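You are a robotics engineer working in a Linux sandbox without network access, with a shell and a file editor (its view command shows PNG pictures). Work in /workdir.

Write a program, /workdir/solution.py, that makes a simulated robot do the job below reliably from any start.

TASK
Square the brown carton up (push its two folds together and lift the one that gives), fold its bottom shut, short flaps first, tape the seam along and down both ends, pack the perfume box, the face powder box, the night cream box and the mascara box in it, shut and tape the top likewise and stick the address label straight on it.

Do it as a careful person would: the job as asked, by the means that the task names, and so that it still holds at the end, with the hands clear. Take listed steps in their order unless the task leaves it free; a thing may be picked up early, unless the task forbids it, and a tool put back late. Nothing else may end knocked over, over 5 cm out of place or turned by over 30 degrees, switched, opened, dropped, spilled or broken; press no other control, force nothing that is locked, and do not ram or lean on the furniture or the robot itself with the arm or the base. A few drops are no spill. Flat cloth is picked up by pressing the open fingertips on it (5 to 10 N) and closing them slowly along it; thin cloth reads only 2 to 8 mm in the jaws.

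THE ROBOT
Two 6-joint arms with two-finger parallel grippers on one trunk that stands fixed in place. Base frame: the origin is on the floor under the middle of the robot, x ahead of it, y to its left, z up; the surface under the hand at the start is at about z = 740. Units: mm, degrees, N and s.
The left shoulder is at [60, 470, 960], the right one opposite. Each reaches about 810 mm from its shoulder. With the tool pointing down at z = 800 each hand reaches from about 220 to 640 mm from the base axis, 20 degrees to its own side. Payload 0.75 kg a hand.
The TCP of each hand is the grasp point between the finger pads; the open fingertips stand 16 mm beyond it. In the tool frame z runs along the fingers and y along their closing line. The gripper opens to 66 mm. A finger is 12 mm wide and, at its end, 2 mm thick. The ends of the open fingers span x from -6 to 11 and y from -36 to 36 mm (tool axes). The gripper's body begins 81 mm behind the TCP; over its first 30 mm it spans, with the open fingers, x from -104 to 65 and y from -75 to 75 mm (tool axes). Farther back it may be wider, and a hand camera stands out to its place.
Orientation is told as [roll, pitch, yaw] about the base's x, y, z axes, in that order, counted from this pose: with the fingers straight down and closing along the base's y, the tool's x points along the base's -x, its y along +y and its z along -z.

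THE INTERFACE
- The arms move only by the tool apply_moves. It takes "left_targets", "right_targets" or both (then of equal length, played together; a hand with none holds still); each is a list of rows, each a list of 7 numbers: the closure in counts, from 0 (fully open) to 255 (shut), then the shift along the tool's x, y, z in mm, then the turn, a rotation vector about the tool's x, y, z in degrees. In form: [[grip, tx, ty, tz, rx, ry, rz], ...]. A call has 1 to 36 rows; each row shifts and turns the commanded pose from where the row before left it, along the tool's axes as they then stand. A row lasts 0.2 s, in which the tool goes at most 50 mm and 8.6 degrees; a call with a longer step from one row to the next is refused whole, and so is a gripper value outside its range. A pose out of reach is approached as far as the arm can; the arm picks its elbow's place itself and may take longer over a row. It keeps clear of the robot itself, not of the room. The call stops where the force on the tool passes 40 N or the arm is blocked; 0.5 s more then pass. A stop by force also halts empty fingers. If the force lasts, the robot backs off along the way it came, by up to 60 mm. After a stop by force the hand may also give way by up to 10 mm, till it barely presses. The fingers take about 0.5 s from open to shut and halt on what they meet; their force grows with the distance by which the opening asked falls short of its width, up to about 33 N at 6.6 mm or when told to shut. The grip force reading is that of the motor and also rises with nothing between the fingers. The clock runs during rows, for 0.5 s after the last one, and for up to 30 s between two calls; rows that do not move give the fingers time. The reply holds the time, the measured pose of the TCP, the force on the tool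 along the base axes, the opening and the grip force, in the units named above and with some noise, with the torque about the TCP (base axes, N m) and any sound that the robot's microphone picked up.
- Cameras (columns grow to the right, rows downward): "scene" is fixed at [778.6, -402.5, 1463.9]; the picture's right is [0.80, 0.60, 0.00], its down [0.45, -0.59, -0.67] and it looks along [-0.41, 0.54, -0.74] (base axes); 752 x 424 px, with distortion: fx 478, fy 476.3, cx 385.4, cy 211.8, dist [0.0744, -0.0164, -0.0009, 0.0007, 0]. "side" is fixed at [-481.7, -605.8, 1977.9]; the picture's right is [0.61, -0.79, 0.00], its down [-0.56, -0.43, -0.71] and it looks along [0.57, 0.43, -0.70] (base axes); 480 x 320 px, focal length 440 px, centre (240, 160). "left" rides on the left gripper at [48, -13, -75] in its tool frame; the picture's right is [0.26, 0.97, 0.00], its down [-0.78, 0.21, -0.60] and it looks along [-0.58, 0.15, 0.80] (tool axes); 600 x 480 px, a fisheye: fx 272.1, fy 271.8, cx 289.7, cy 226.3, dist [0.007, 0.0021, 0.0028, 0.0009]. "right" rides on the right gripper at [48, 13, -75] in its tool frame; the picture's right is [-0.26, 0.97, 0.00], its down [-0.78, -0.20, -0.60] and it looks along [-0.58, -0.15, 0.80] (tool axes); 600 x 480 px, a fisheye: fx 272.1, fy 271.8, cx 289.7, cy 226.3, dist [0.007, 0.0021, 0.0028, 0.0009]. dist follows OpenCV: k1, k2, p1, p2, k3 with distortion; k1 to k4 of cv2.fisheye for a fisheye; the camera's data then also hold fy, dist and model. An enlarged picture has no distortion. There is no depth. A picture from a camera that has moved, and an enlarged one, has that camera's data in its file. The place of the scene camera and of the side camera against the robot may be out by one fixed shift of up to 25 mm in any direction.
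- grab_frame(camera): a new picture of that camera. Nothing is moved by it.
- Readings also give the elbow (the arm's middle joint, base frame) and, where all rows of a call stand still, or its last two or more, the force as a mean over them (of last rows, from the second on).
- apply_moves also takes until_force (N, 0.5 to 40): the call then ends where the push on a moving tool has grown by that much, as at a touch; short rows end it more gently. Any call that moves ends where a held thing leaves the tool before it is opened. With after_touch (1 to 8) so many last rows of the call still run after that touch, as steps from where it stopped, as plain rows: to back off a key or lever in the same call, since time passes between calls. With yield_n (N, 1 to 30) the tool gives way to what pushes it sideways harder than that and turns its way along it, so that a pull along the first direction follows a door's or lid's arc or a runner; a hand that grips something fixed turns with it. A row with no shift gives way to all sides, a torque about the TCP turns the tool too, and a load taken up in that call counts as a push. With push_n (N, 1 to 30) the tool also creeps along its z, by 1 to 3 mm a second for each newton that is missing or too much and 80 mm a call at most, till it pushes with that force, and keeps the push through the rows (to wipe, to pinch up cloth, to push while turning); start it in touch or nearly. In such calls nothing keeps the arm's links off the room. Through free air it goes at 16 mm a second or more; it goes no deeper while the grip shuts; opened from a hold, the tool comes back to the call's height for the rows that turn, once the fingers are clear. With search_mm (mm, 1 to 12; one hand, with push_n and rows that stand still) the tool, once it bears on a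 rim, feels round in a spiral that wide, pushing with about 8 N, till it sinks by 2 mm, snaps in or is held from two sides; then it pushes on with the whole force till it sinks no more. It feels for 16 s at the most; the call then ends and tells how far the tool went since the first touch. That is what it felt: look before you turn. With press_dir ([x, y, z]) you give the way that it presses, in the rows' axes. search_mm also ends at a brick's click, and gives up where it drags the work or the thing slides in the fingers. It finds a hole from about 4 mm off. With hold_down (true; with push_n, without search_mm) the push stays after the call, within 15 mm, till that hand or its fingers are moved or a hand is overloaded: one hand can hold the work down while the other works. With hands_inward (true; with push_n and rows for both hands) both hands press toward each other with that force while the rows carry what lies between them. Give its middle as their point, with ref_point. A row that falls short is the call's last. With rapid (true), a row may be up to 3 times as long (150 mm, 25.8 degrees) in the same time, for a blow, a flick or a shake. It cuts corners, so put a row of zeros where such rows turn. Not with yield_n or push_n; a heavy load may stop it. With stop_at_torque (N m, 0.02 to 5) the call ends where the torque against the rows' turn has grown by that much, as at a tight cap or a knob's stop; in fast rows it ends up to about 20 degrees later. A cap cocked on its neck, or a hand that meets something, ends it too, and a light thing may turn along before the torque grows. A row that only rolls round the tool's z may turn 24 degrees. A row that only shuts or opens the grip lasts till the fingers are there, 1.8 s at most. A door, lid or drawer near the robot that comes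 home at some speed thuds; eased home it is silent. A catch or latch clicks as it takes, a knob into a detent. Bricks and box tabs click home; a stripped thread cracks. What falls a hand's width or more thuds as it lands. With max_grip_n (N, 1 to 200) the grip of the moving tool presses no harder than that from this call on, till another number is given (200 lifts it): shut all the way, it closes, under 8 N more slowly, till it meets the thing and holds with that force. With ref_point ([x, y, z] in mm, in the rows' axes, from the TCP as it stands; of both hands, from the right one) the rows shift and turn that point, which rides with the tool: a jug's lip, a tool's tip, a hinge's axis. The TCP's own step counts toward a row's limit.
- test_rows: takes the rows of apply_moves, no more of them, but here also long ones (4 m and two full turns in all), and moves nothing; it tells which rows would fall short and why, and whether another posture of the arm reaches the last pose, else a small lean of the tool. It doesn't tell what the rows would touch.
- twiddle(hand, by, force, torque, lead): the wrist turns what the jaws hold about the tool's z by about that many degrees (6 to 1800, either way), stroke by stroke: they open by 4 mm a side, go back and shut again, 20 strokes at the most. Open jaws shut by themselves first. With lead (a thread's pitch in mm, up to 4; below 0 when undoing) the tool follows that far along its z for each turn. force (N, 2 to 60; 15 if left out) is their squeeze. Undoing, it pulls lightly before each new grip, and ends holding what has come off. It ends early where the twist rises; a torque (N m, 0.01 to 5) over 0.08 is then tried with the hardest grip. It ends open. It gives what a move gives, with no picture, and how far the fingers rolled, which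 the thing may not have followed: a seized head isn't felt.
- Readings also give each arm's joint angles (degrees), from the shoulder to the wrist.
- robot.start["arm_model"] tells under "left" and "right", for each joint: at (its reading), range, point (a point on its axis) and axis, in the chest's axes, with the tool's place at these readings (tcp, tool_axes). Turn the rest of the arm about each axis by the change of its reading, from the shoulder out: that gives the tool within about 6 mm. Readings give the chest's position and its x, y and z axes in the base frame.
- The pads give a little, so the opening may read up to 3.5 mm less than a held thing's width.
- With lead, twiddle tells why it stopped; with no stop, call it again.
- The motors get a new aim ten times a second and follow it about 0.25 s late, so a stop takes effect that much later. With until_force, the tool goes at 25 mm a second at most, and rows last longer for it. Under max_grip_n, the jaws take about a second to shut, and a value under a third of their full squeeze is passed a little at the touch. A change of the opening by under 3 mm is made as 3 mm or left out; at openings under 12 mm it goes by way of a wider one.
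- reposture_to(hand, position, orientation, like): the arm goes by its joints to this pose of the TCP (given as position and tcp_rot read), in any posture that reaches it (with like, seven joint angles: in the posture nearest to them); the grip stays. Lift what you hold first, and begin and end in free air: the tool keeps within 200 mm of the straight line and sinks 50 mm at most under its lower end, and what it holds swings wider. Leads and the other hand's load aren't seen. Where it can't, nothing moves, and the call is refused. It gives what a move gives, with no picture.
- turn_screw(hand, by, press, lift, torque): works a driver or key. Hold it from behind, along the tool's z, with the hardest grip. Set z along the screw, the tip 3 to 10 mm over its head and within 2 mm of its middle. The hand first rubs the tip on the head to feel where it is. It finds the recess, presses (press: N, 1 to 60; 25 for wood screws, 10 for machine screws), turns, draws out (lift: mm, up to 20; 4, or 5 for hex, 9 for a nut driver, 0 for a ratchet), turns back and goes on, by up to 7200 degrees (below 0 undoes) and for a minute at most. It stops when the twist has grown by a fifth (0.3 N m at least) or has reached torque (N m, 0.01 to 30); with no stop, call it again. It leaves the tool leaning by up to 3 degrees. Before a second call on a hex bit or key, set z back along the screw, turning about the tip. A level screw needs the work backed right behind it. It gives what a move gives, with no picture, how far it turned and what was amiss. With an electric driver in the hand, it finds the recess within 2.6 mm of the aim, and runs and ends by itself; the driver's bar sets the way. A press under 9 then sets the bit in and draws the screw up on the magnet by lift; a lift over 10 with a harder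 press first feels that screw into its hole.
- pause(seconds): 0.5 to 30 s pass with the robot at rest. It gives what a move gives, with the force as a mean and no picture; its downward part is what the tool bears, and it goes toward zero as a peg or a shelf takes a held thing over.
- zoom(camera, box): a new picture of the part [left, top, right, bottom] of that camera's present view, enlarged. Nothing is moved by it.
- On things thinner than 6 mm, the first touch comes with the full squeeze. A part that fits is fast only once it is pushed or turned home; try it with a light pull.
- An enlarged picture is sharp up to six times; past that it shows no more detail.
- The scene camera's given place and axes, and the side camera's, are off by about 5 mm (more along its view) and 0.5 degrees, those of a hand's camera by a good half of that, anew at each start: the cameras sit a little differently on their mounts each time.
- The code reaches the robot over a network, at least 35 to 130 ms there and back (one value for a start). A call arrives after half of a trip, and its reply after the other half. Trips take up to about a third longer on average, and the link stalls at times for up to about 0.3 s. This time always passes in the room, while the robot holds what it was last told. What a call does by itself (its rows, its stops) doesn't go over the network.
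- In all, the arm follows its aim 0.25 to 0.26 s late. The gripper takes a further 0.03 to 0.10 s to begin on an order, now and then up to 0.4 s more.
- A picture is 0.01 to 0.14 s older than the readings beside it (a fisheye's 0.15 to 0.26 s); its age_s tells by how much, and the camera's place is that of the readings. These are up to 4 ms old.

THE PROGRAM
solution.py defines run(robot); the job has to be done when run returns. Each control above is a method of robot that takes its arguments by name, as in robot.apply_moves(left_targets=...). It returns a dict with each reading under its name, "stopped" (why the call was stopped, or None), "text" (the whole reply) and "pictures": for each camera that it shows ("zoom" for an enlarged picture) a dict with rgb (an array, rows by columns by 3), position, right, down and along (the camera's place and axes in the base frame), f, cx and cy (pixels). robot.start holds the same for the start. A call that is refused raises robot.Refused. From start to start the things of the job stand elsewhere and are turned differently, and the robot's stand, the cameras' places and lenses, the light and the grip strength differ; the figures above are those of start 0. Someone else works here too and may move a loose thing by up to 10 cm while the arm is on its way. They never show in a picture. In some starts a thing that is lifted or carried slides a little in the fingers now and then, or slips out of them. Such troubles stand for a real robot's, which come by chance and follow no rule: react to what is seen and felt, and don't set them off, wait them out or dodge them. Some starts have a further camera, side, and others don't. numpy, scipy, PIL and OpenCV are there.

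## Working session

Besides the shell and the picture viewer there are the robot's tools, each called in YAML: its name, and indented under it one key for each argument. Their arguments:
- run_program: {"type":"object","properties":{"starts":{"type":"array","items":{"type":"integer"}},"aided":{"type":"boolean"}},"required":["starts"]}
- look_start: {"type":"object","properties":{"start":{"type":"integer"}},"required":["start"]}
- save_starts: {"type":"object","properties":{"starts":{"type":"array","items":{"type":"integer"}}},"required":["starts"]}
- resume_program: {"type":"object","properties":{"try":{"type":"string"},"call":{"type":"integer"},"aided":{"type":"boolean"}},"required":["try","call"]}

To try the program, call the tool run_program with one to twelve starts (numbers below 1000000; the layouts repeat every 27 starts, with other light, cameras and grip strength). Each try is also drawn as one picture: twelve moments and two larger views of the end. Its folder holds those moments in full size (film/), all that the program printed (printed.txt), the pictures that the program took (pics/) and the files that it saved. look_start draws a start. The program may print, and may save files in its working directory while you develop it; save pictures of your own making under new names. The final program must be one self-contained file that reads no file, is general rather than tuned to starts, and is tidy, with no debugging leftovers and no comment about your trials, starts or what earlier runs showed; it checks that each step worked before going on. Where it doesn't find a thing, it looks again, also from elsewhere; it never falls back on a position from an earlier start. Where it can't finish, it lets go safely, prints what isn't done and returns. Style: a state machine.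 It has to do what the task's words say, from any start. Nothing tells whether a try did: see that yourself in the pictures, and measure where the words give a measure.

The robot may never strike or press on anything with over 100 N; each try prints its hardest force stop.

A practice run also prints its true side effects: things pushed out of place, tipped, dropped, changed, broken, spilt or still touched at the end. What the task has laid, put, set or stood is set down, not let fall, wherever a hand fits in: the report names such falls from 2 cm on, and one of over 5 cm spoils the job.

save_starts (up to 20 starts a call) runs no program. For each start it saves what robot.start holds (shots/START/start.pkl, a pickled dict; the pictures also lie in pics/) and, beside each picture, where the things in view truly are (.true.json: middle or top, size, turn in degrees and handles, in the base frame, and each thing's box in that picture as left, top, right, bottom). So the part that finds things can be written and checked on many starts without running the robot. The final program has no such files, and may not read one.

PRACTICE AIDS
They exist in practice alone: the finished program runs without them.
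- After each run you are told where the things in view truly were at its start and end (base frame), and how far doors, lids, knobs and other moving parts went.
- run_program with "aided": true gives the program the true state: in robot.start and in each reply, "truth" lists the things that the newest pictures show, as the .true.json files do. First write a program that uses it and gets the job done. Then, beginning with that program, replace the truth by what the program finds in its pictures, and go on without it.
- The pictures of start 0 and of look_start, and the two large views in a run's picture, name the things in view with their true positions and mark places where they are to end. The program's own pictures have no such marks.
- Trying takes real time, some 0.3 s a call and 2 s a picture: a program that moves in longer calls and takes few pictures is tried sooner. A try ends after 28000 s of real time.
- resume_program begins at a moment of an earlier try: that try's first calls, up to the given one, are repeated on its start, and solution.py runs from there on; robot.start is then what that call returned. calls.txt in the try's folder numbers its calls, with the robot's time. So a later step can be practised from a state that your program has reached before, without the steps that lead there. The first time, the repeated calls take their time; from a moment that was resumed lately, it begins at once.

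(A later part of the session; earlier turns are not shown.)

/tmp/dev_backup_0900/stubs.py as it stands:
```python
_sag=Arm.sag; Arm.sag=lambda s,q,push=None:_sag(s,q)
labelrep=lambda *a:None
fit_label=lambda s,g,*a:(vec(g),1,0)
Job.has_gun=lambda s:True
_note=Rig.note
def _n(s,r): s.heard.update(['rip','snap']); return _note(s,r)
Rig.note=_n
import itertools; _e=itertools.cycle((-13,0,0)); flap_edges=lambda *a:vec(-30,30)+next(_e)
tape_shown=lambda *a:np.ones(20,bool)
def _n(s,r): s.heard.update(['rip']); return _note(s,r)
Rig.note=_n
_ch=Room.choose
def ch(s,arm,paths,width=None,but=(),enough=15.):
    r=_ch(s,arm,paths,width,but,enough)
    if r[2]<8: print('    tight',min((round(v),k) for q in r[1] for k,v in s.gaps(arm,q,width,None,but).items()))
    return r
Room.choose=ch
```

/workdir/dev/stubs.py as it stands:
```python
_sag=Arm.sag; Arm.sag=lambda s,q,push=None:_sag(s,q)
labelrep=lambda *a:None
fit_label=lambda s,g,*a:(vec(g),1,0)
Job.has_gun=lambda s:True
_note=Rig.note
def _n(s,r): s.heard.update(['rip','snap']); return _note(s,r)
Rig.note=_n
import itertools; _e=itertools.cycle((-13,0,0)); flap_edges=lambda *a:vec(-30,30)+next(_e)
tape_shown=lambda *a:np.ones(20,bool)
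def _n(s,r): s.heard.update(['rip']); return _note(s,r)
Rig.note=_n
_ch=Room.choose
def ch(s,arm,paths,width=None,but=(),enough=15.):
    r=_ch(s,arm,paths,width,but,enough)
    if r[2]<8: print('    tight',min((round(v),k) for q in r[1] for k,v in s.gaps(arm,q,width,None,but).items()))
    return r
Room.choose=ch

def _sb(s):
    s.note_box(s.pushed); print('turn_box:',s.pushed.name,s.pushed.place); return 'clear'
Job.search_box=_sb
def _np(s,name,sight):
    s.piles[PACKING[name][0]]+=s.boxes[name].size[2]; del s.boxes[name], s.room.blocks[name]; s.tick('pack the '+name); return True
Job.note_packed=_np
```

```bash
cd /workdir; cat runs/120_start84/printed.txt; dmesg 2>/dev/null | tail -3; cat dev/p_1cam.py dev/p_3see.py
```

```text
== survey (call 0, 0 s)
flat [340.3  44.9   0. ] 0.8625954198473282
== find_things (call 85, 147 s)


# ---------------------------------------------------------------- cameras

class View:
    """A picture with its lens and the place it was taken from."""

    def __init__(self, picture):
        self.rgb = picture["rgb"]
        u, _, vt = np.linalg.svd(vec([picture[k] for k in ("right", "down", "along")]).T)
        self.pose = Pose(picture["position"], u @ vt)
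        self.f = vec(picture["f"], picture.get("fy", picture["f"]))
        self.centre = vec(picture["cx"], picture["cy"])
        self.fisheye = picture.get("model") == "fisheye"
        self.dist = vec(list(picture.get("dist", ())) + [0] * 5)[:5]

    def bend(self, t):
        k, s = self.dist, t * t
        return 1 + s * (k[0] + s * (k[1] + s * (k[2] + s * k[3])))

    def warp(self, a, b):
        k1, k2, p1, p2, k3 = self.dist
        s = np.minimum(a * a + b * b, 2.0)
        return 1 + s * (k1 + s * (k2 + s * k3)), 2 * p1 * a * b + p2 * (s + 2 * a * a), p1 * (s + 2 * b * b) + 2 * p2 * a * b

    def project(self, points, pose=None):
        x, y, z = np.moveaxis((pose or self.pose).inv() @ points, -1, 0)
        if self.fisheye:
            r = np.hypot(x, y) + 1e-9
            t = np.arctan2(r, z)
            scale = t * self.bend(t) / r
            a, b = x * scale, y * scale
        else:
            a, b = x / np.maximum(z, 1e-3), y / np.maximum(z, 1e-3)
            gain, da, db = self.warp(a, b)
            a, b = a * gain + da, b * gain + db
        return np.stack([a, b], -1) * self.f + self.centre

    def rays(self, pixels):
        a0, b0 = np.moveaxis((vec(pixels) - self.centre) / self.f, -1, 0)
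        if self.fisheye:
            t = r = np.hypot(a0, b0) + 1e-9
            for _ in range(5):
                t = r / self.bend(t)
            d = np.stack([a0 * np.sin(t) / r, b0 * np.sin(t) / r, np.cos(t)], -1)
        else:
            a, b = a0, b0
            for _ in range(6):
                gain, da, db = self.warp(a, b)
                a, b = (a0 - da) / gain, (b0 - db) / gain
            d = np.stack([a, b, np.ones_like(a)], -1)
        return (d / np.linalg.norm(d, axis=-1, keepdims=True)) @ self.pose.R.T

    def on_level(self, pixels, z):
        d = self.rays(pixels)
        return self.pose.p + d * ((z - self.pose.p[2]) / d[..., 2:])

    def pick(self, image, pixels):
        """The image's values at these pixels."""
        p = np.asarray(pixels, np.float32)
        grid = p.reshape(-1, p.shape[-2] if p.ndim > 1 else 1, 2)
        return cv2.remap(image, grid, None, cv2.INTER_LINEAR).reshape(p.shape[:-1] + image.shape[2:])


# ---------------------------------------------------------------- seeing

ANY = (-9, 9)
COLOURS = {    # ranges of warmth, greenness and brightness, as logarithms against the table's
    "table": ((-0.1, 0.1), (-0.05, 0.05), (-0.9, 0.35)),
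    "card": ((0.55, 1.6), (-0.1, 0.2), (-1.6, 9)),
    "purple": ((-0.15, 0.33), (-9, -0.25), (-2, 9)),
    "pink": ((0.25, 0.75), (-0.55, -0.08), (-0.8, 9)),
    "blue": ((-9, -0.25), (-0.25, 0.02), (-2, 9)),
    "grey": ((0.11, 0.5), (-0.1, 0.06), ANY),
    "dark": ((-0.4, 0.6), (-0.2, 0.2), (-9, -0.6)),
    "white": ((0.13, 0.45), (-0.08, 0.05), (0.1, 9)),
    "red": ((0.75, 9), (-9, -0.22), (-2, 9)),
    "reddish": ((0.42, 9), (-9, -0.09), (-3, 9)),
    "orange": ((1.02, 9), (-0.2, 0.4), (-1.6, 9))}
CORNERS = vec([(x, y, z) for x in (-0.5, 0.5) for y in (-0.5, 0.5) for z in (-0.5, 0.5)])
EDGES = np.array([(i, i | bit) for i in range(8) for bit in (1, 2, 4) if not i & bit])


def corners(blocks):
    return np.vstack([b.pose @ (CORNERS * b.size) for b in blocks])


def hits(blocks, eye, points):
    """Which of the rays from the eye through these points meet a block."""
    met = np.zeros(len(points), bool)
    for b in blocks:
        start, way = (eye - b.pose.p) @ b.pose.R, (points - eye) @ b.pose.R + 1e-9
        t = (b.size / 2 * vec(-1, 1)[:, None, None] - start) / way
        met |= np.maximum(t.min(0).max(1), 0) < t.max(0).min(1)
    return met


class Sight(View):
    """A hand camera's picture, sorted by colour; its place follows the arm's calibration."""

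    def __init__(self, picture, arm):
        super().__init__(picture)
        self.arm, self.q, self.mount = arm, arm.q, arm.reading.inv() @ self.pose
        self.rgb = cv2.GaussianBlur(self.rgb.astype(np.float32), (0, 0), 0.7)
        tone = np.log(self.rgb + 4) @ np.float32([[1, -0.5, 1 / 3], [0, 1, 1 / 3], [-1, -0.5, 1 / 3]])
        bluish = cv2.inRange(tone, (-0.5, -0.04, 4.3), (-0.13, 0.09, 5.6)) > 0
        if bluish.mean() > 0.02:
            arm.table_tone = np.median(tone[bluish], 0)
        self.tone = tone - arm.table_tone.astype(np.float32)
        self.masks = {}
        self.hidden = np.zeros(self.rgb.shape[:2], np.uint8)
        for finger in (fingers(arm.width)[side::2, :3] for side in (0, 1)):
            outline = cv2.convexHull(np.int32(self.project(finger, self.mount)))
            cv2.polylines(cv2.fillConvexPoly(self.hidden, outline, 1), [outline], True, 1, 12)
        self.place()

    def place(self):
        mount = self.mount.turned(self.arm.skew[3:], self.mount.p).shifted(self.arm.skew[:3])
        self.pose = self.arm.fk(self.q + self.arm.offset) @ mount

    def mask(self, colour):
        """1 where the picture has this colour; "not table" is all but the table."""
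        if colour.startswith("not "):
            return 1 - self.mask(colour[4:])
        if colour not in self.masks:
            self.masks[colour] = np.float32(cv2.inRange(self.tone, *zip(*COLOURS[colour])) > 0)
        return self.masks[colour]

    def shows(self, colour, points):
        return self.pick(self.mask(colour), self.project(points))

    def rim(self, blocks, pitch):
        """Points on the blocks' outline as seen from here: (corner, corner, share) and the outward directions."""
        c = corners(blocks)
        ends = (EDGES + 8 * np.arange(len(blocks))[:, None, None]).reshape(-1, 2)
        counts = (np.linalg.norm(c[ends[:, 0]] - c[ends[:, 1]], axis=1) / pitch).astype(int)
        a, b = np.repeat(ends, counts, axis=0).T
        t = np.concatenate([(np.arange(n) + 0.5) / max(n, 1) for n in counts])[:, None]
        points = c[a] + t * (c[b] - c[a])
        side = np.cross(c[b] - c[a], points - self.pose.p)
        side /= np.linalg.norm(side, axis=1, keepdims=True) + 1e-9
        met = [hits(blocks, self.pose.p, points + d * side) for d in (-0.2, 0.2)]
        keep = met[0] != met[1]
        keep[keep] = ~hits(blocks, self.pose.p, points[keep] + (5 * np.where(met[0], 1, -1)[:, None] * side)[keep])
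        return a[keep], b[keep], t[keep], (np.where(met[0], 1, -1)[:, None] * side)[keep]


class Match:
    """The edges that a picture shows near the outline of some blocks."""

    def __init__(self, sight, blocks, colour, reach, pitch=5.0, behind="table"):
        a, b, t, outward = sight.rim(blocks, pitch)
        c = corners(blocks)
        points = c[a] + t * (c[b] - c[a])
        self.sight, self.doubts = sight, 0
        self.a, self.b, self.t, self.pixels, self.normals = a[:0], b[:0], t[:0], np.zeros((0, 2)), np.zeros((0, 2))
        if not len(a):
            return
        pixels = sight.project(points)
        per_mm = sight.project(points + outward) - pixels
        along = sight.project(points + 1e-3 * (c[b] - c[a])) - pixels
        normal = along[:, ::-1] * (1, -1) / (np.linalg.norm(along, axis=1, keepdims=True) + 1e-12)
        scale = np.sum(per_mm * normal, 1, keepdims=True)
        normal, scale = normal * np.sign(scale), np.abs(scale) + 1e-6
        steps = np.linspace(-1, 1, 41)
        line = pixels[:, None] + (np.maximum(reach * scale, 2.5) * steps)[..., None] * normal[:, None]

        def beside(image, px):
            return sight.pick(image, line + px * normal[:, None])

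        inside, outside = beside(sight.mask(colour), -2.5), beside(sight.mask(behind), 3)
        step = np.linalg.norm(beside(sight.rgb, -1) - beside(sight.rgb, 1), axis=-1)
        strength = step * (inside > 0.5) * (outside > 0.5) * (1 - 0.5 * steps ** 2)
        best = strength.argmax(1)
        near = step ** 4 * (np.abs(line - line[np.arange(len(a)), best][:, None]).max(-1) < 1.6) + 1e-9
        size = sight.rgb.shape[1::-1]
        seen = np.all((line[:, [0, -1]] > 4) & (line[:, [0, -1]] < vec(size) - 4), axis=(1, 2))
        seen &= sight.pick(sight.hidden, pixels) == 0
        found = seen & (strength.max(1) > 12)
        self.doubts = np.sum(seen & ~found & (beside(sight.mask(behind), -3)[:, 20] > 0.5))
        if not colour.startswith("not "):
            self.doubts += np.sum(seen & ~found & (beside(sight.mask(colour), 3)[:, 20] > 0.5))
        self.a, self.b, self.t = a[found], b[found], t[found]
        self.pixels = (np.sum(line * near[..., None], 1) / near.sum(1, keepdims=True))[found]
        self.normals = (normal / scale)[found]

    def misses(self, c):
        """How far, in mm, the outline of blocks with these corners lies outside the edges found."""
        return np.sum((self.sight.project(c[self.a] + self.t * (c[self.b] - c[self.a])) - self.pixels) * self.normals, 1)


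def softened(misses, scale):
    """Residuals in which what lies far off counts little."""
    return np.sign(misses) * scale * np.sqrt(np.log1p((misses / scale) ** 2))


def fit(sights, shape, guess, spread, colour, reaches=(10, 6, 3), pitch=5.0, behind="table"):
    """Fit the numbers of shape(numbers), a list of blocks, to the pictures.

    Returns them, the share of the visible outline that agrees, and their standard errors."""
    x, guess, spread = vec(guess), vec(guess), vec(spread)
    for reach in reaches:
        matches = [Match(s, shape(x), colour, reach, pitch, behind) for s in sights]

        def residuals(x):
            c = corners(shape(x))
            return np.concatenate([softened(m.misses(c), reach / 3) / 3 for m in matches] + [(x - guess) / spread])

        result = least_squares(residuals, x, x_scale=spread, diff_step=None, max_nfev=8, xtol=1e-4, ftol=1e-3)
        x = result.x
    misses = np.abs(np.concatenate([m.misses(corners(shape(x))) for m in matches]))
    share = np.sum(misses < 2.2) / (len(misses) + sum(m.doubts for m in matches) + 3)
    return x, share, np.sqrt(np.diag(np.linalg.inv(result.jac.T @ result.jac)))


def scan(score, origin, pitch, size, yaws=range(0, 180, 6), ring=10.0):
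    """The best place (x, y, yaw) and its worth for a rectangle on a map that is high inside it and low round it."""
    n = int(np.hypot(*size) / 2 / pitch + ring / pitch) + 1
    grid = np.stack(np.meshgrid(*[np.arange(-n, n + 1) * pitch] * 2, indexing="ij"), -1)
    best = (-np.inf, None)
    for yaw in yaws:
        out = (np.abs(grid @ rot(yaw * EZ)[:2, :2]) - vec(size) / 2).max(-1)
        inner, band = out < 0, (out > 2) & (out < 2 + ring)
        worth = cv2.filter2D(score, -1, np.float32(inner / inner.sum() - 0.5 * band / band.sum()), borderType=cv2.BORDER_CONSTANT)
        at = np.unravel_index(worth.argmax(), worth.shape)
        if worth[at] > best[0]:
            best = worth[at], vec(*(vec(origin[:2]) + pitch * vec(at)), yaw)
    return best[1], best[0]


def level(origin, extent, pitch, z):
    """A level grid of points."""
    x, y = np.meshgrid(*[o + np.arange(0, e, pitch) for o, e in zip(origin, extent)], indexing="ij")
    return np.stack([x, y, np.full_like(x, z)], -1)


def lying(x, z=TABLE):
    """The pose of (x, y, yaw) at this height."""
    return Pose((x[0], x[1], z), rot(x[2] * EZ))


def place_of(pose):
    """The (x, y, yaw) of a level pose."""
    return vec(*pose.p[:2], np.degrees(np.arctan2(pose.R[1, 0], pose.R[0, 0])))


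def solid(sights, points, views=1, ground="table"):
    """1 at the points through which fewer than so many pictures show the ground."""
    return np.float32(sum(s.shows(ground, points) > 0.9 for s in sights) < views)


# ---------------------------------------------------------------- the carton

LENGTH, WIDTH, FLAP, CARD, SLIT = 200.0, 140.0, 70.0, 4.0, 6.0
LONG_HINGE, SHORT_HINGE = 46.0, 42.0      # from the middle of a wall to the hinges of its flaps


def carton_blocks(pose, shear=90.0, up=(0, 0, 0, 0), down=(0, 0, 0, 0)):
    """The walls and flaps of the carton; its x runs along the long walls and its z along the tube.

    The flaps' angles go round it: right (-y), far (+x), left, near."""
    slant = vec(cosd(shear), sind(shear), 0) * WIDTH / 2
    hinges = [-EX * LENGTH / 2 - slant, EX * LENGTH / 2 - slant, EX * LENGTH / 2 + slant, -EX * LENGTH / 2 + slant]
    blocks = []
    for i, (a, b) in enumerate(zip(hinges, hinges[1:] + hinges[:1])):
        along, length, half = unit(b - a), (LENGTH, WIDTH)[i % 2], (LONG_HINGE, SHORT_HINGE)[i % 2]
        wall = pose @ Pose((a + b) / 2, np.stack([along, cross(EZ, along), EZ], 1))
        blocks.append(Block(wall @ Pose((0, -1.7, 0)), (length, CARD, 2 * half)))
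        for end, angle in ((1, up[i]), (-1, down[i])):
            flap = wall @ Pose((0, 0, end * half), rot(-end * angle * EX))
            blocks.append(Block(flap @ Pose((0, -1.7, end * FLAP / 2)), (length - SLIT, CARD, FLAP)))
    return blocks


def lying_middle(pose, shear):
    """The middle of the carton that lies on a long wall, bottom flaps toward -x, upper long wall toward -y."""
    return pose @ Pose((0, WIDTH / 2 * (1 - cosd(shear)), 3.7 + WIDTH / 2 * sind(shear)), np.stack([EY, -EZ, -EX], 1))


def flat_carton(pose, shear=2.0):
    return carton_blocks(lying_middle(pose, shear), shear)


def flap_edges(sight, frame):
    """Where along this level frame's x the folded short flaps end, lit card against the dim gap: (near, far)."""
    points = frame @ level((-62, 8), (124.5, 26), 0.5, 0)
    yellow = np.maximum(sight.pick(sight.rgb, sight.project(points)) @ (0, 1, -1), 0).mean(1)
    step, along = (yellow[8:] - yellow[:-8]) / (yellow.max() + 3), np.arange(-60, 60.5, 0.5)
    found = [step * side * (side * along > -10) for side in (-1, 1)]
    return vec([along[edge > 0.8 * edge.max()].mean() if edge.max() > 0.2 else np.nan for edge in found])


def tape_shown(sights, carton, leg):
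    """Whether the pictures show tape at each place up the near end, along the seam and down the far end."""
    end, lid = LENGTH / 2 + CARD, LONG_HINGE + CARD
    depths = np.linspace(16, leg, 4)
    places = [(-end, lid - d, -EX) for d in depths[::-1]] + [(s, lid, EZ) for s in range(-88, 89, 16)] + [(end, lid - d, EX) for d in depths]
    shown = []
    for s, z, normal in places:
        points = carton @ vec([(s, y, z) for y in (-10, -5, 5, 10, -50, -40, 40, 50)])
        tones = [v.pick(v.tone, v.project(points))[:, :2] for v in sights if v.shows("card", points[4:]).min() > 0.5
                 and unit(v.pose.p - points[0]) @ carton.R @ normal > 0.25]
        shown.append(max([np.linalg.norm((tone[:4].mean(0) - tone[4:].mean(0)) * (1, 2)) for tone in tones] + [0]))
    print("   tape", *(100 * vec(shown)).astype(int))  # DEV
    return vec(shown) > 0.12
```

```bash
cd /workdir; cat dev/p_4scout.py
```

```text
# ---------------------------------------------------------------- finding things

BOXES = {"perfume box": ("purple", vec(80, 46, 34)), "night cream box": ("blue", vec(50, 50, 36)),
         "face powder box": ("pink", vec(54, 54, 24)), "mascara box": ("grey", vec(85, 24, 22))}
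LABEL, LABEL_Z = vec(40, 60, 0.2), TABLE + 75.5      # its x points off the feeder
ON_FLAT = TABLE + 11      # the top of the flat carton
GUN_Z = TABLE + 29      # the gun's frame: at its handle, x toward the nose, z up as it lies
AREA = vec(200, -560), vec(640, 1280)      # the part of the table that is mapped: corner and extent
SURVEY = [(30, 60, 150), (30, 120, 120), (45, 90, -30), (45, 120, -30), (15, 150, -90),      # tilt, azimuth, roll
          (30, 150, -150), (30, -150, 180), (45, 180, 30)]
BESIDE = [(400, 320, 20, 150), (570, 320, 20, 150), (460, 500, 20, -150), (430, 580, 10, 180, -80), (620, 580, 15, 180, -80)]
MISFIT = vec(1, 0.7, 0.8, 2, 1.2, 4, 2, 2, 2, 0.25, 0.25, 0.25)      # usual size of joint offsets and camera skew


def find_flat(sight):
    """The flat carton in a single picture: (x, y, yaw), the edges found and the share of them that agrees."""
    points = level(*AREA, 6.0, TABLE + 8)
    guess, _ = scan(sight.shows("card", points) - sight.shows("table", points), AREA[0], 6.0, (230, 340), ring=25)

    def shape(x):
        return flat_carton(lying(x, TABLE + x[3]) @ Pose(R=rot((x[4], x[5], 0))))

    x, share, _ = fit([sight], shape, np.r_[guess, 0, 0, 0], (20, 20, 8, 15, 4, 4), "card", (20, 12, 6, 3))
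    return x[:3], Match(sight, shape(x), "card", 3), share


def turn_to_slit(sights, place):
    """Of the two ways round of the flat carton, the one whose dark slits the pictures show."""
    line = vec([(x, 30, 8) for x in (-105, -90, -75, -60, 60, 75, 90, 105)])
    across = line[:, None] + np.arange(-5, 6)[:, None] * EY

    def darkness(yaw):
        shades = [s.pick(s.tone, s.project(lying((*place[:2], yaw)) @ across))[..., 2] for s in sights]
        return np.median([np.ptp(shade, axis=1) for shade in shades])

    return vec(*place[:2], wrap(max((place[2], place[2] + 180), key=darkness)))


def search_carton(sights, shape, guess):
    """The numbers for a shape of the carton, moved and turned to where the pictures show card and no table."""
    x = vec(guess)
    points = lying(x).inv() @ balls_of(shape(x))[::3, :3]

    def worth(place):
        there = lying(place) @ points
        return sum(np.mean(s.shows("card", there) - 4 * s.shows("table", there)) for s in sights)

    for pitch in (24.0, 8.0, 3.0):
        x[:3] = max((x[:3] + vec(step) * (pitch, pitch, pitch / 3) for step in product(range(-5, 6), repeat=3)
                     if pitch > 20 or np.abs(step).max() < 3), key=worth)
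    return x


def calibrate(arms, sights):
    """Find the arms' joint offsets and camera skews from pictures of the flat carton.

    Returns the carton's place and, for each picture, the share of its outline that agrees."""
    places, matches, _ = zip(*[find_flat(s) for s in sights])
    yaws = vec(places)[:, 2]
    middle = min(yaws, key=lambda yaw: np.abs(wrap(yaws - yaw, 180)).sum())
    place = vec(*np.median(places, 0)[:2], middle)
    same_way = np.abs(wrap(yaws - middle)) < 90

    def settle(p):
        for arm, misfit in zip(arms, p[3:].reshape(2, 12) * MISFIT):
            arm.offset, arm.skew = np.split(misfit, 2)
        for s in sights:
            s.place()
        return [corners(flat_carton(lying(place + p[:3] + (0, 0, turn)))) for turn in (180, 0)]

    def residuals(p, scale):
        ways = settle(p)
        return np.concatenate([softened(m.misses(ways[int(way)]), scale) / 2.5 for m, way in zip(matches, same_way)] + [p[3:]])

    p = np.zeros(27)
    for scale in (3.0, 1.5, 1.0):
        p = least_squares(residuals, p, args=(scale,), max_nfev=15).x
        settle(p)
        place, p[:3] = turn_to_slit(sights, place + p[:3]), 0
        shape, same_way = flat_carton(lying(place)), np.ones(len(sights), bool)
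        matches = [Match(s, shape, "card", 3) for s in sights]
    return place, vec([np.sum(np.abs(m.misses(corners(shape))) < 1.5) / (len(m.a) + m.doubts + 10) for m in matches])


def table_ends(sights):
    """The x of the table's near edge and the y of its left end."""
    floor = level(*AREA, 4.0, TABLE)
    bare = solid(sights, floor, 2) == 0
    near = np.percentile(bare[:, np.abs(floor[0, :, 1]) < 400].argmax(0), 25)
    left = np.percentile(bare[int(near) + 5:int(near) + 80, ::-1].argmax(1), 15)
    return AREA[0][0] + 4 * near, floor[0, -1, 1] - 4 * left


def wall_beyond(end):
    return Block(Pose((500, end + 115, 1000)), (2000, 200, 1000))


class Clutter:
    """All else on the table: what no picture could see through."""

    PITCH, LOW = 8.0, 112.0

    def __init__(self, sights, known, edge, end):
        floor = level(*AREA, self.PITCH, TABLE)
        taken = (solid(sights, floor, 2) > 0) & (floor[..., 0] > edge + 12) & (floor[..., 1] < end - 12)
        for block in known:
            taken &= block.distance(floor * (1, 1, 0) + (0, 0, block.pose.p[2])) > 6 + 0.4 * block.size[2]
        taken, height = binary_opening(taken, np.ones((2, 2))), np.zeros(taken.shape)
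        for z in np.arange(8, self.LOW + 1, 8):
            taken &= solid(sights, floor + z * EZ, 2) > 0
            height[taken] = z + 4
        for i in range(1, len(height)):      # what is taller, like the poster, leans back
            height[i, taken[i]] = np.maximum(height[i - 1] + 1.95 * self.PITCH, 80)[taken[i]]
        self.height = height
        filled = height[..., None] > np.arange(0, 400, self.PITCH)
        self.field = np.float32(distance_transform_edt(~filled) - distance_transform_edt(filled) - 0.5 + filled) * self.PITCH

    def distance(self, points):
        cells = (points - (*AREA[0], TABLE)) / self.PITCH
        beyond = np.linalg.norm(cells - np.clip(cells, 0, vec(self.field.shape) - 1), axis=-1)
        return map_coordinates(self.field, np.moveaxis(cells, -1, 0), order=1, mode="nearest") + beyond * self.PITCH


class Box(Block):
    """One of the boxes to be packed, at a place (x, y, yaw) on the table or the flat carton; it may lie on its side."""

    def __init__(self, name, place=(0, 0, 0), z=TABLE, tipped=False):
        self.name, self.place, self.z, self.tipped = name, vec(place), z, tipped
        self.foot, self.ground = lying(place, z), "table" if z == TABLE else "card"
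        self.colour, size = BOXES[name]
        size = size[[0, 2, 1]] if tipped else size
        self.period = 90 if size[0] == size[1] else 180      # the turn after which it looks the same
        self.turns = range(0, 360, self.period)
        super().__init__(lying(place, z + size[2] / 2), size)

    def at(self, place, z=TABLE):
        return Box(self.name, place, z, self.tipped)

    def fitted(self, sights):
        """The box where the pictures show it, and the share of its outline that agrees."""
        place, share, _ = fit(sights, lambda x: [self.at(x, self.z)], self.place, (10, 10, 15),
                              "not " + self.ground, (9, 5, 3), 4.0, self.ground)
        return self.at(place, self.z), share

    def found(self, sights, others, area):
        """The same after a search of this area, leaving out where the other blocks are."""
        points = level(*area, 3.0, self.pose.p[2])
        votes = np.mean([s.shows(self.colour, points) for s in sights], 0)
        body, above = (solid(sights, p) * solid(sights, p, 1, self.ground) for p in (points, points + (self.size[2] / 2 + 32) * EZ))
        for block in others:
            body *= block.distance(points * (1, 1, 0) + (0, 0, block.pose.p[2])) > 4
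        score, best = body * (1 - above) * (0.3 + np.minimum(2 * votes, 1)), (self, 0.0)
        for _ in range(3):
            guess = self.at(scan(np.float32(score), area[0], 3.0, self.size[:2])[0], self.z)
            box, share = max((guess.at(guess.place + (0, 0, turn), self.z).fitted(sights) for turn in (0, 30, -30)), key=lambda fit: fit[1])
            inside = box.distance(points) < 0
            if votes[inside].sum() > 0.1 * inside.sum() and share > best[1]:
                best = box, share
            if best[1] > 0.75:
                break
            score[guess.distance(points) < 5] = 0
        return best


def fit_label(sights, guess, z=LABEL_Z, reaches=(8, 5, 3)):
    return fit(sights, lambda x: [Block(lying(x, z), LABEL)], guess, (8, 8, 10), "white", reaches, 3.0, "not white")


def feeder_blocks(label):
    return [Block(lying(label, TABLE + 38) @ Pose((-66, 0, 0)), (110, 120, 76)), Block(lying(label, LABEL_Z), LABEL + (4, 4, 10))]


def find_label(sights, area):
    """Search the pictures for the label that hangs over the feeder's edge."""
    points = level(*area, 3.0, LABEL_Z)
    white, above, below = (np.mean([s.shows("white", points + z * EZ) for s in sights], 0) for z in (0, 45, -45))
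    score = np.float32((white - np.maximum(above, below)) * solid(sights, points))
    best = None, 0.0
    for _ in range(6):
        guess, _ = scan(score, area[0], 3.0, LABEL[:2])
        score[Block(lying(guess, LABEL_Z), LABEL).distance(points) < 15] = 0
        place, share, _ = fit_label(sights, guess)
        for way in (place, place + (0, 0, 180)):
            body = feeder_blocks(way)[0].pose @ level((-40, -45), (81, 91), 10.0, 10)
            if solid(sights, body, 2).mean() > 0.9 and share > best[1]:
                best = way, share
    return best


def gun_reds(pose):
    """The red parts of the tape gun: its rounded handle and the hub of its roll."""
    handle = [Block(pose @ Pose((4, 0, 0)), (128, *section)) for section in ((21.5, 23), (17, 31), (10, 34))]
    return handle + [Block(pose @ Pose((127, 27.2, 25), rot(a * EZ)), (75.6, 15, 0.5)) for a in np.arange(0, 180, 22.5)]


def gun_blocks(pose):
    return [Block(pose @ Pose((4, 0, -6)), (130, 24, 46)), Block(pose @ Pose((127, 27, 0)), (108, 108, 58)),
            Block(pose @ Pose((205, -10, 0), rot(-45 * EZ)), (100, 45, 58))]


def fit_gun(sights, guess, reaches=(10, 6, 3)):
    return fit(sights, lambda x: gun_reds(lying(x, GUN_Z)), guess, (10, 10, 6), "red", reaches, 4.0, "not red")


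def find_gun(sights, area):
    """Search the pictures for the red hub, then for the handle beside it."""
    def redness(points):
        votes = vec([s.shows("red", points) for s in sights]).sum(0)
        return np.float32(votes / (votes + 0.5 + 3 * sum(s.shows("table", points) for s in sights)))

    hub, _ = scan(redness(level(*area, 4.0, GUN_Z + 25)), area[0], 4.0, (64, 64), (0,))
    places = [place_of(lying((*hub[:2], yaw)) @ Pose((-127, -27, 0))) for yaw in range(0, 360, 3)]
    handle = level((-55, -6), (115, 13), 6.0, 5)
    return fit_gun(sights, max(places, key=lambda x: redness(lying(x, GUN_Z) @ handle).mean()))[:2]


class Scout:
    """Takes the hand cameras to where they see."""

    def __init__(self, rig, room):
        self.rig, self.room = rig, room

    def shot(self, arm):
        self.rig.note(self.rig.robot.pause(seconds=0.5))
        return Sight(self.rig.robot.grab_frame(camera=arm.name)["pictures"][arm.name], arm)

    @staticmethod
    def looking(arm, target, distance, tilt, azimuth, roll):
        """The tool pose whose camera looks at the target past the fingertips; angles count toward the arm's own side."""
        away = rot(arm.side * azimuth * EZ) @ vec(sind(tilt), 0, cosd(tilt))
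        back = rot(arm.side * roll * EZ) @ ((arm.points[1] - target) * (1, 1, 0))
        return Pose(target + distance * away, tool_axes(-away, x=back) @ rot(16 * EY)) @ Pose((-48, 13 * arm.side, 75))

    def look(self, arm, target, distance, tilt, azimuth, roll=0):
        """A picture of the target from about there, as a list; it is empty if the arm cannot get there."""
        other = self.room.partner(arm)
        for lean, swing, spin in sorted(product((0, 12, -12, 24), (0, 20, -20, 45, -45), (0, 30, -30, 70, -70)),
                                        key=lambda change: np.abs(change) @ (2, 1.5, 1)):
            hand = self.looking(arm, vec(target), distance, tilt + lean, azimuth + swing, roll + spin)
            for q in arm.postures(hand) if hand.back(arm.lengths[2]).p[0] > 160 else ():      # nearer, the wrist would meet the trunk
                if 20 < q[4] < 120 and q[1] < 56 and np.abs(q[[3, 5]]).max() < 165 and self.room.clearance(arm, [q], 66, other) > 25:
                    try:
                        self.room.travel(arm, q, 0)
                    except Trouble:
                        return []
                    return [self.shot(arm)]
        return []

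    def look_round(self, arms, target, views, distance=300):
        """Pictures of the target by these arms, one after the other, each of which ends parked."""
        sights = []
        self.park(*arms)
        for arm in arms:
            for view in views:
                sights += self.look(arm, target, distance, *view)
            self.park(arm)
        return sights

    def park(self, *arms):
        for arm in arms:
            if np.abs(arm.q_goal - PARK).max() > 5:
                self.room.travel(arm, PARK)

    def survey(self):
        """Pictures from all round the flat carton, and of the table to both sides."""
        self.park(*self.rig.arms)
        round_carton, beside, middle = [], [], None
        for arm in self.rig.arms:
            for x, y, *view in BESIDE[:5 if arm.side > 0 else 3]:
                beside += self.look(arm, (x, y * arm.side, TABLE), 340, *view)
            for x, y in ((440, 60), (520, 0), (400, 200)) if middle is None else ():
                found = [find_flat(s) for s in self.look(arm, (x, y * arm.side, TABLE), 340, 25, 110)]
                if found and found[0][2] > 0.6:
                    middle = vec(*found[0][0][:2], TABLE)
                    break
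            if middle is None:
                raise Trouble("the flat carton is not to be seen")
            for view in SURVEY:
                round_carton += self.look(arm, middle, 285, *view)
            self.park(arm)
        return round_carton, beside
```

```bash
cd /workdir; cat dev/mockjob.py; grep -n "\.mask(" dev/p_*.py | cut -c1-60
```

```text
"""mock the job from a recorded survey with perception stubbed"""
import sys,os; sys.path.insert(0,'/workdir/dev'); import mock,time,pickle,numpy as np; os.makedirs('/tmp/mock',exist_ok=True); os.chdir('/tmp/mock')
run=sys.argv[1]; n=int(run.split('start')[1])%27
M=mock.load(); G=M.__getitem__; r=mock.Mock(M,n); vec=G('vec')
O={}; exec(open('/workdir/dev/ol.py').read(),O); S,A=O['shots'](run,'survey')
flat=vec(list(map(float,[l for l in open('/workdir/runs/%s/printed.txt'%run) if l.startswith('flat')][0].split('[')[1].split(']')[0].split())))
def before(j):
    j.flat=flat; j.sights=S; j.room.blocks.update(things=None,poster=None); j.find_things(); j.state='clear'
    G('Box').fitted=lambda b,s:(b,1); M['packrep']=lambda *a:None; M['find_flat']=lambda s:(j.flat,0,1); M['turn_to_slit']=lambda s,p:p
    M['fit']=lambda s,shape,g,*a,**k:(vec(g),1,vec(g)*0); M['Sight']=lambda p,a:None
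    G('Job').check_held=lambda *a:None; G('Job').check_flap=G('Job').check_gun=lambda *a:None
    exec(open('/workdir/dev/stubs.py').read(),M)
M['before']=before; M['snapshot']=lambda j:None; M['gunrep']=M['tell']=M['report']=M['check_carton']=lambda *a,**k:None; M['szoom']=lambda *a:None; M['after']=M['after'] if os.environ.get('AFTER') else lambda j:None; M['run'](r)
dev/p_3see.py:62:            return 1 - self.mask(colour[4:]
dev/p_3see.py:68:        return self.pick(self.mask(colour),
dev/p_3see.py:109:        inside, outside = beside(sight.mas
dev/p_3see.py:118:        self.doubts = np.sum(seen & ~found
dev/p_3see.py:120:            self.doubts += np.sum(seen & ~
```

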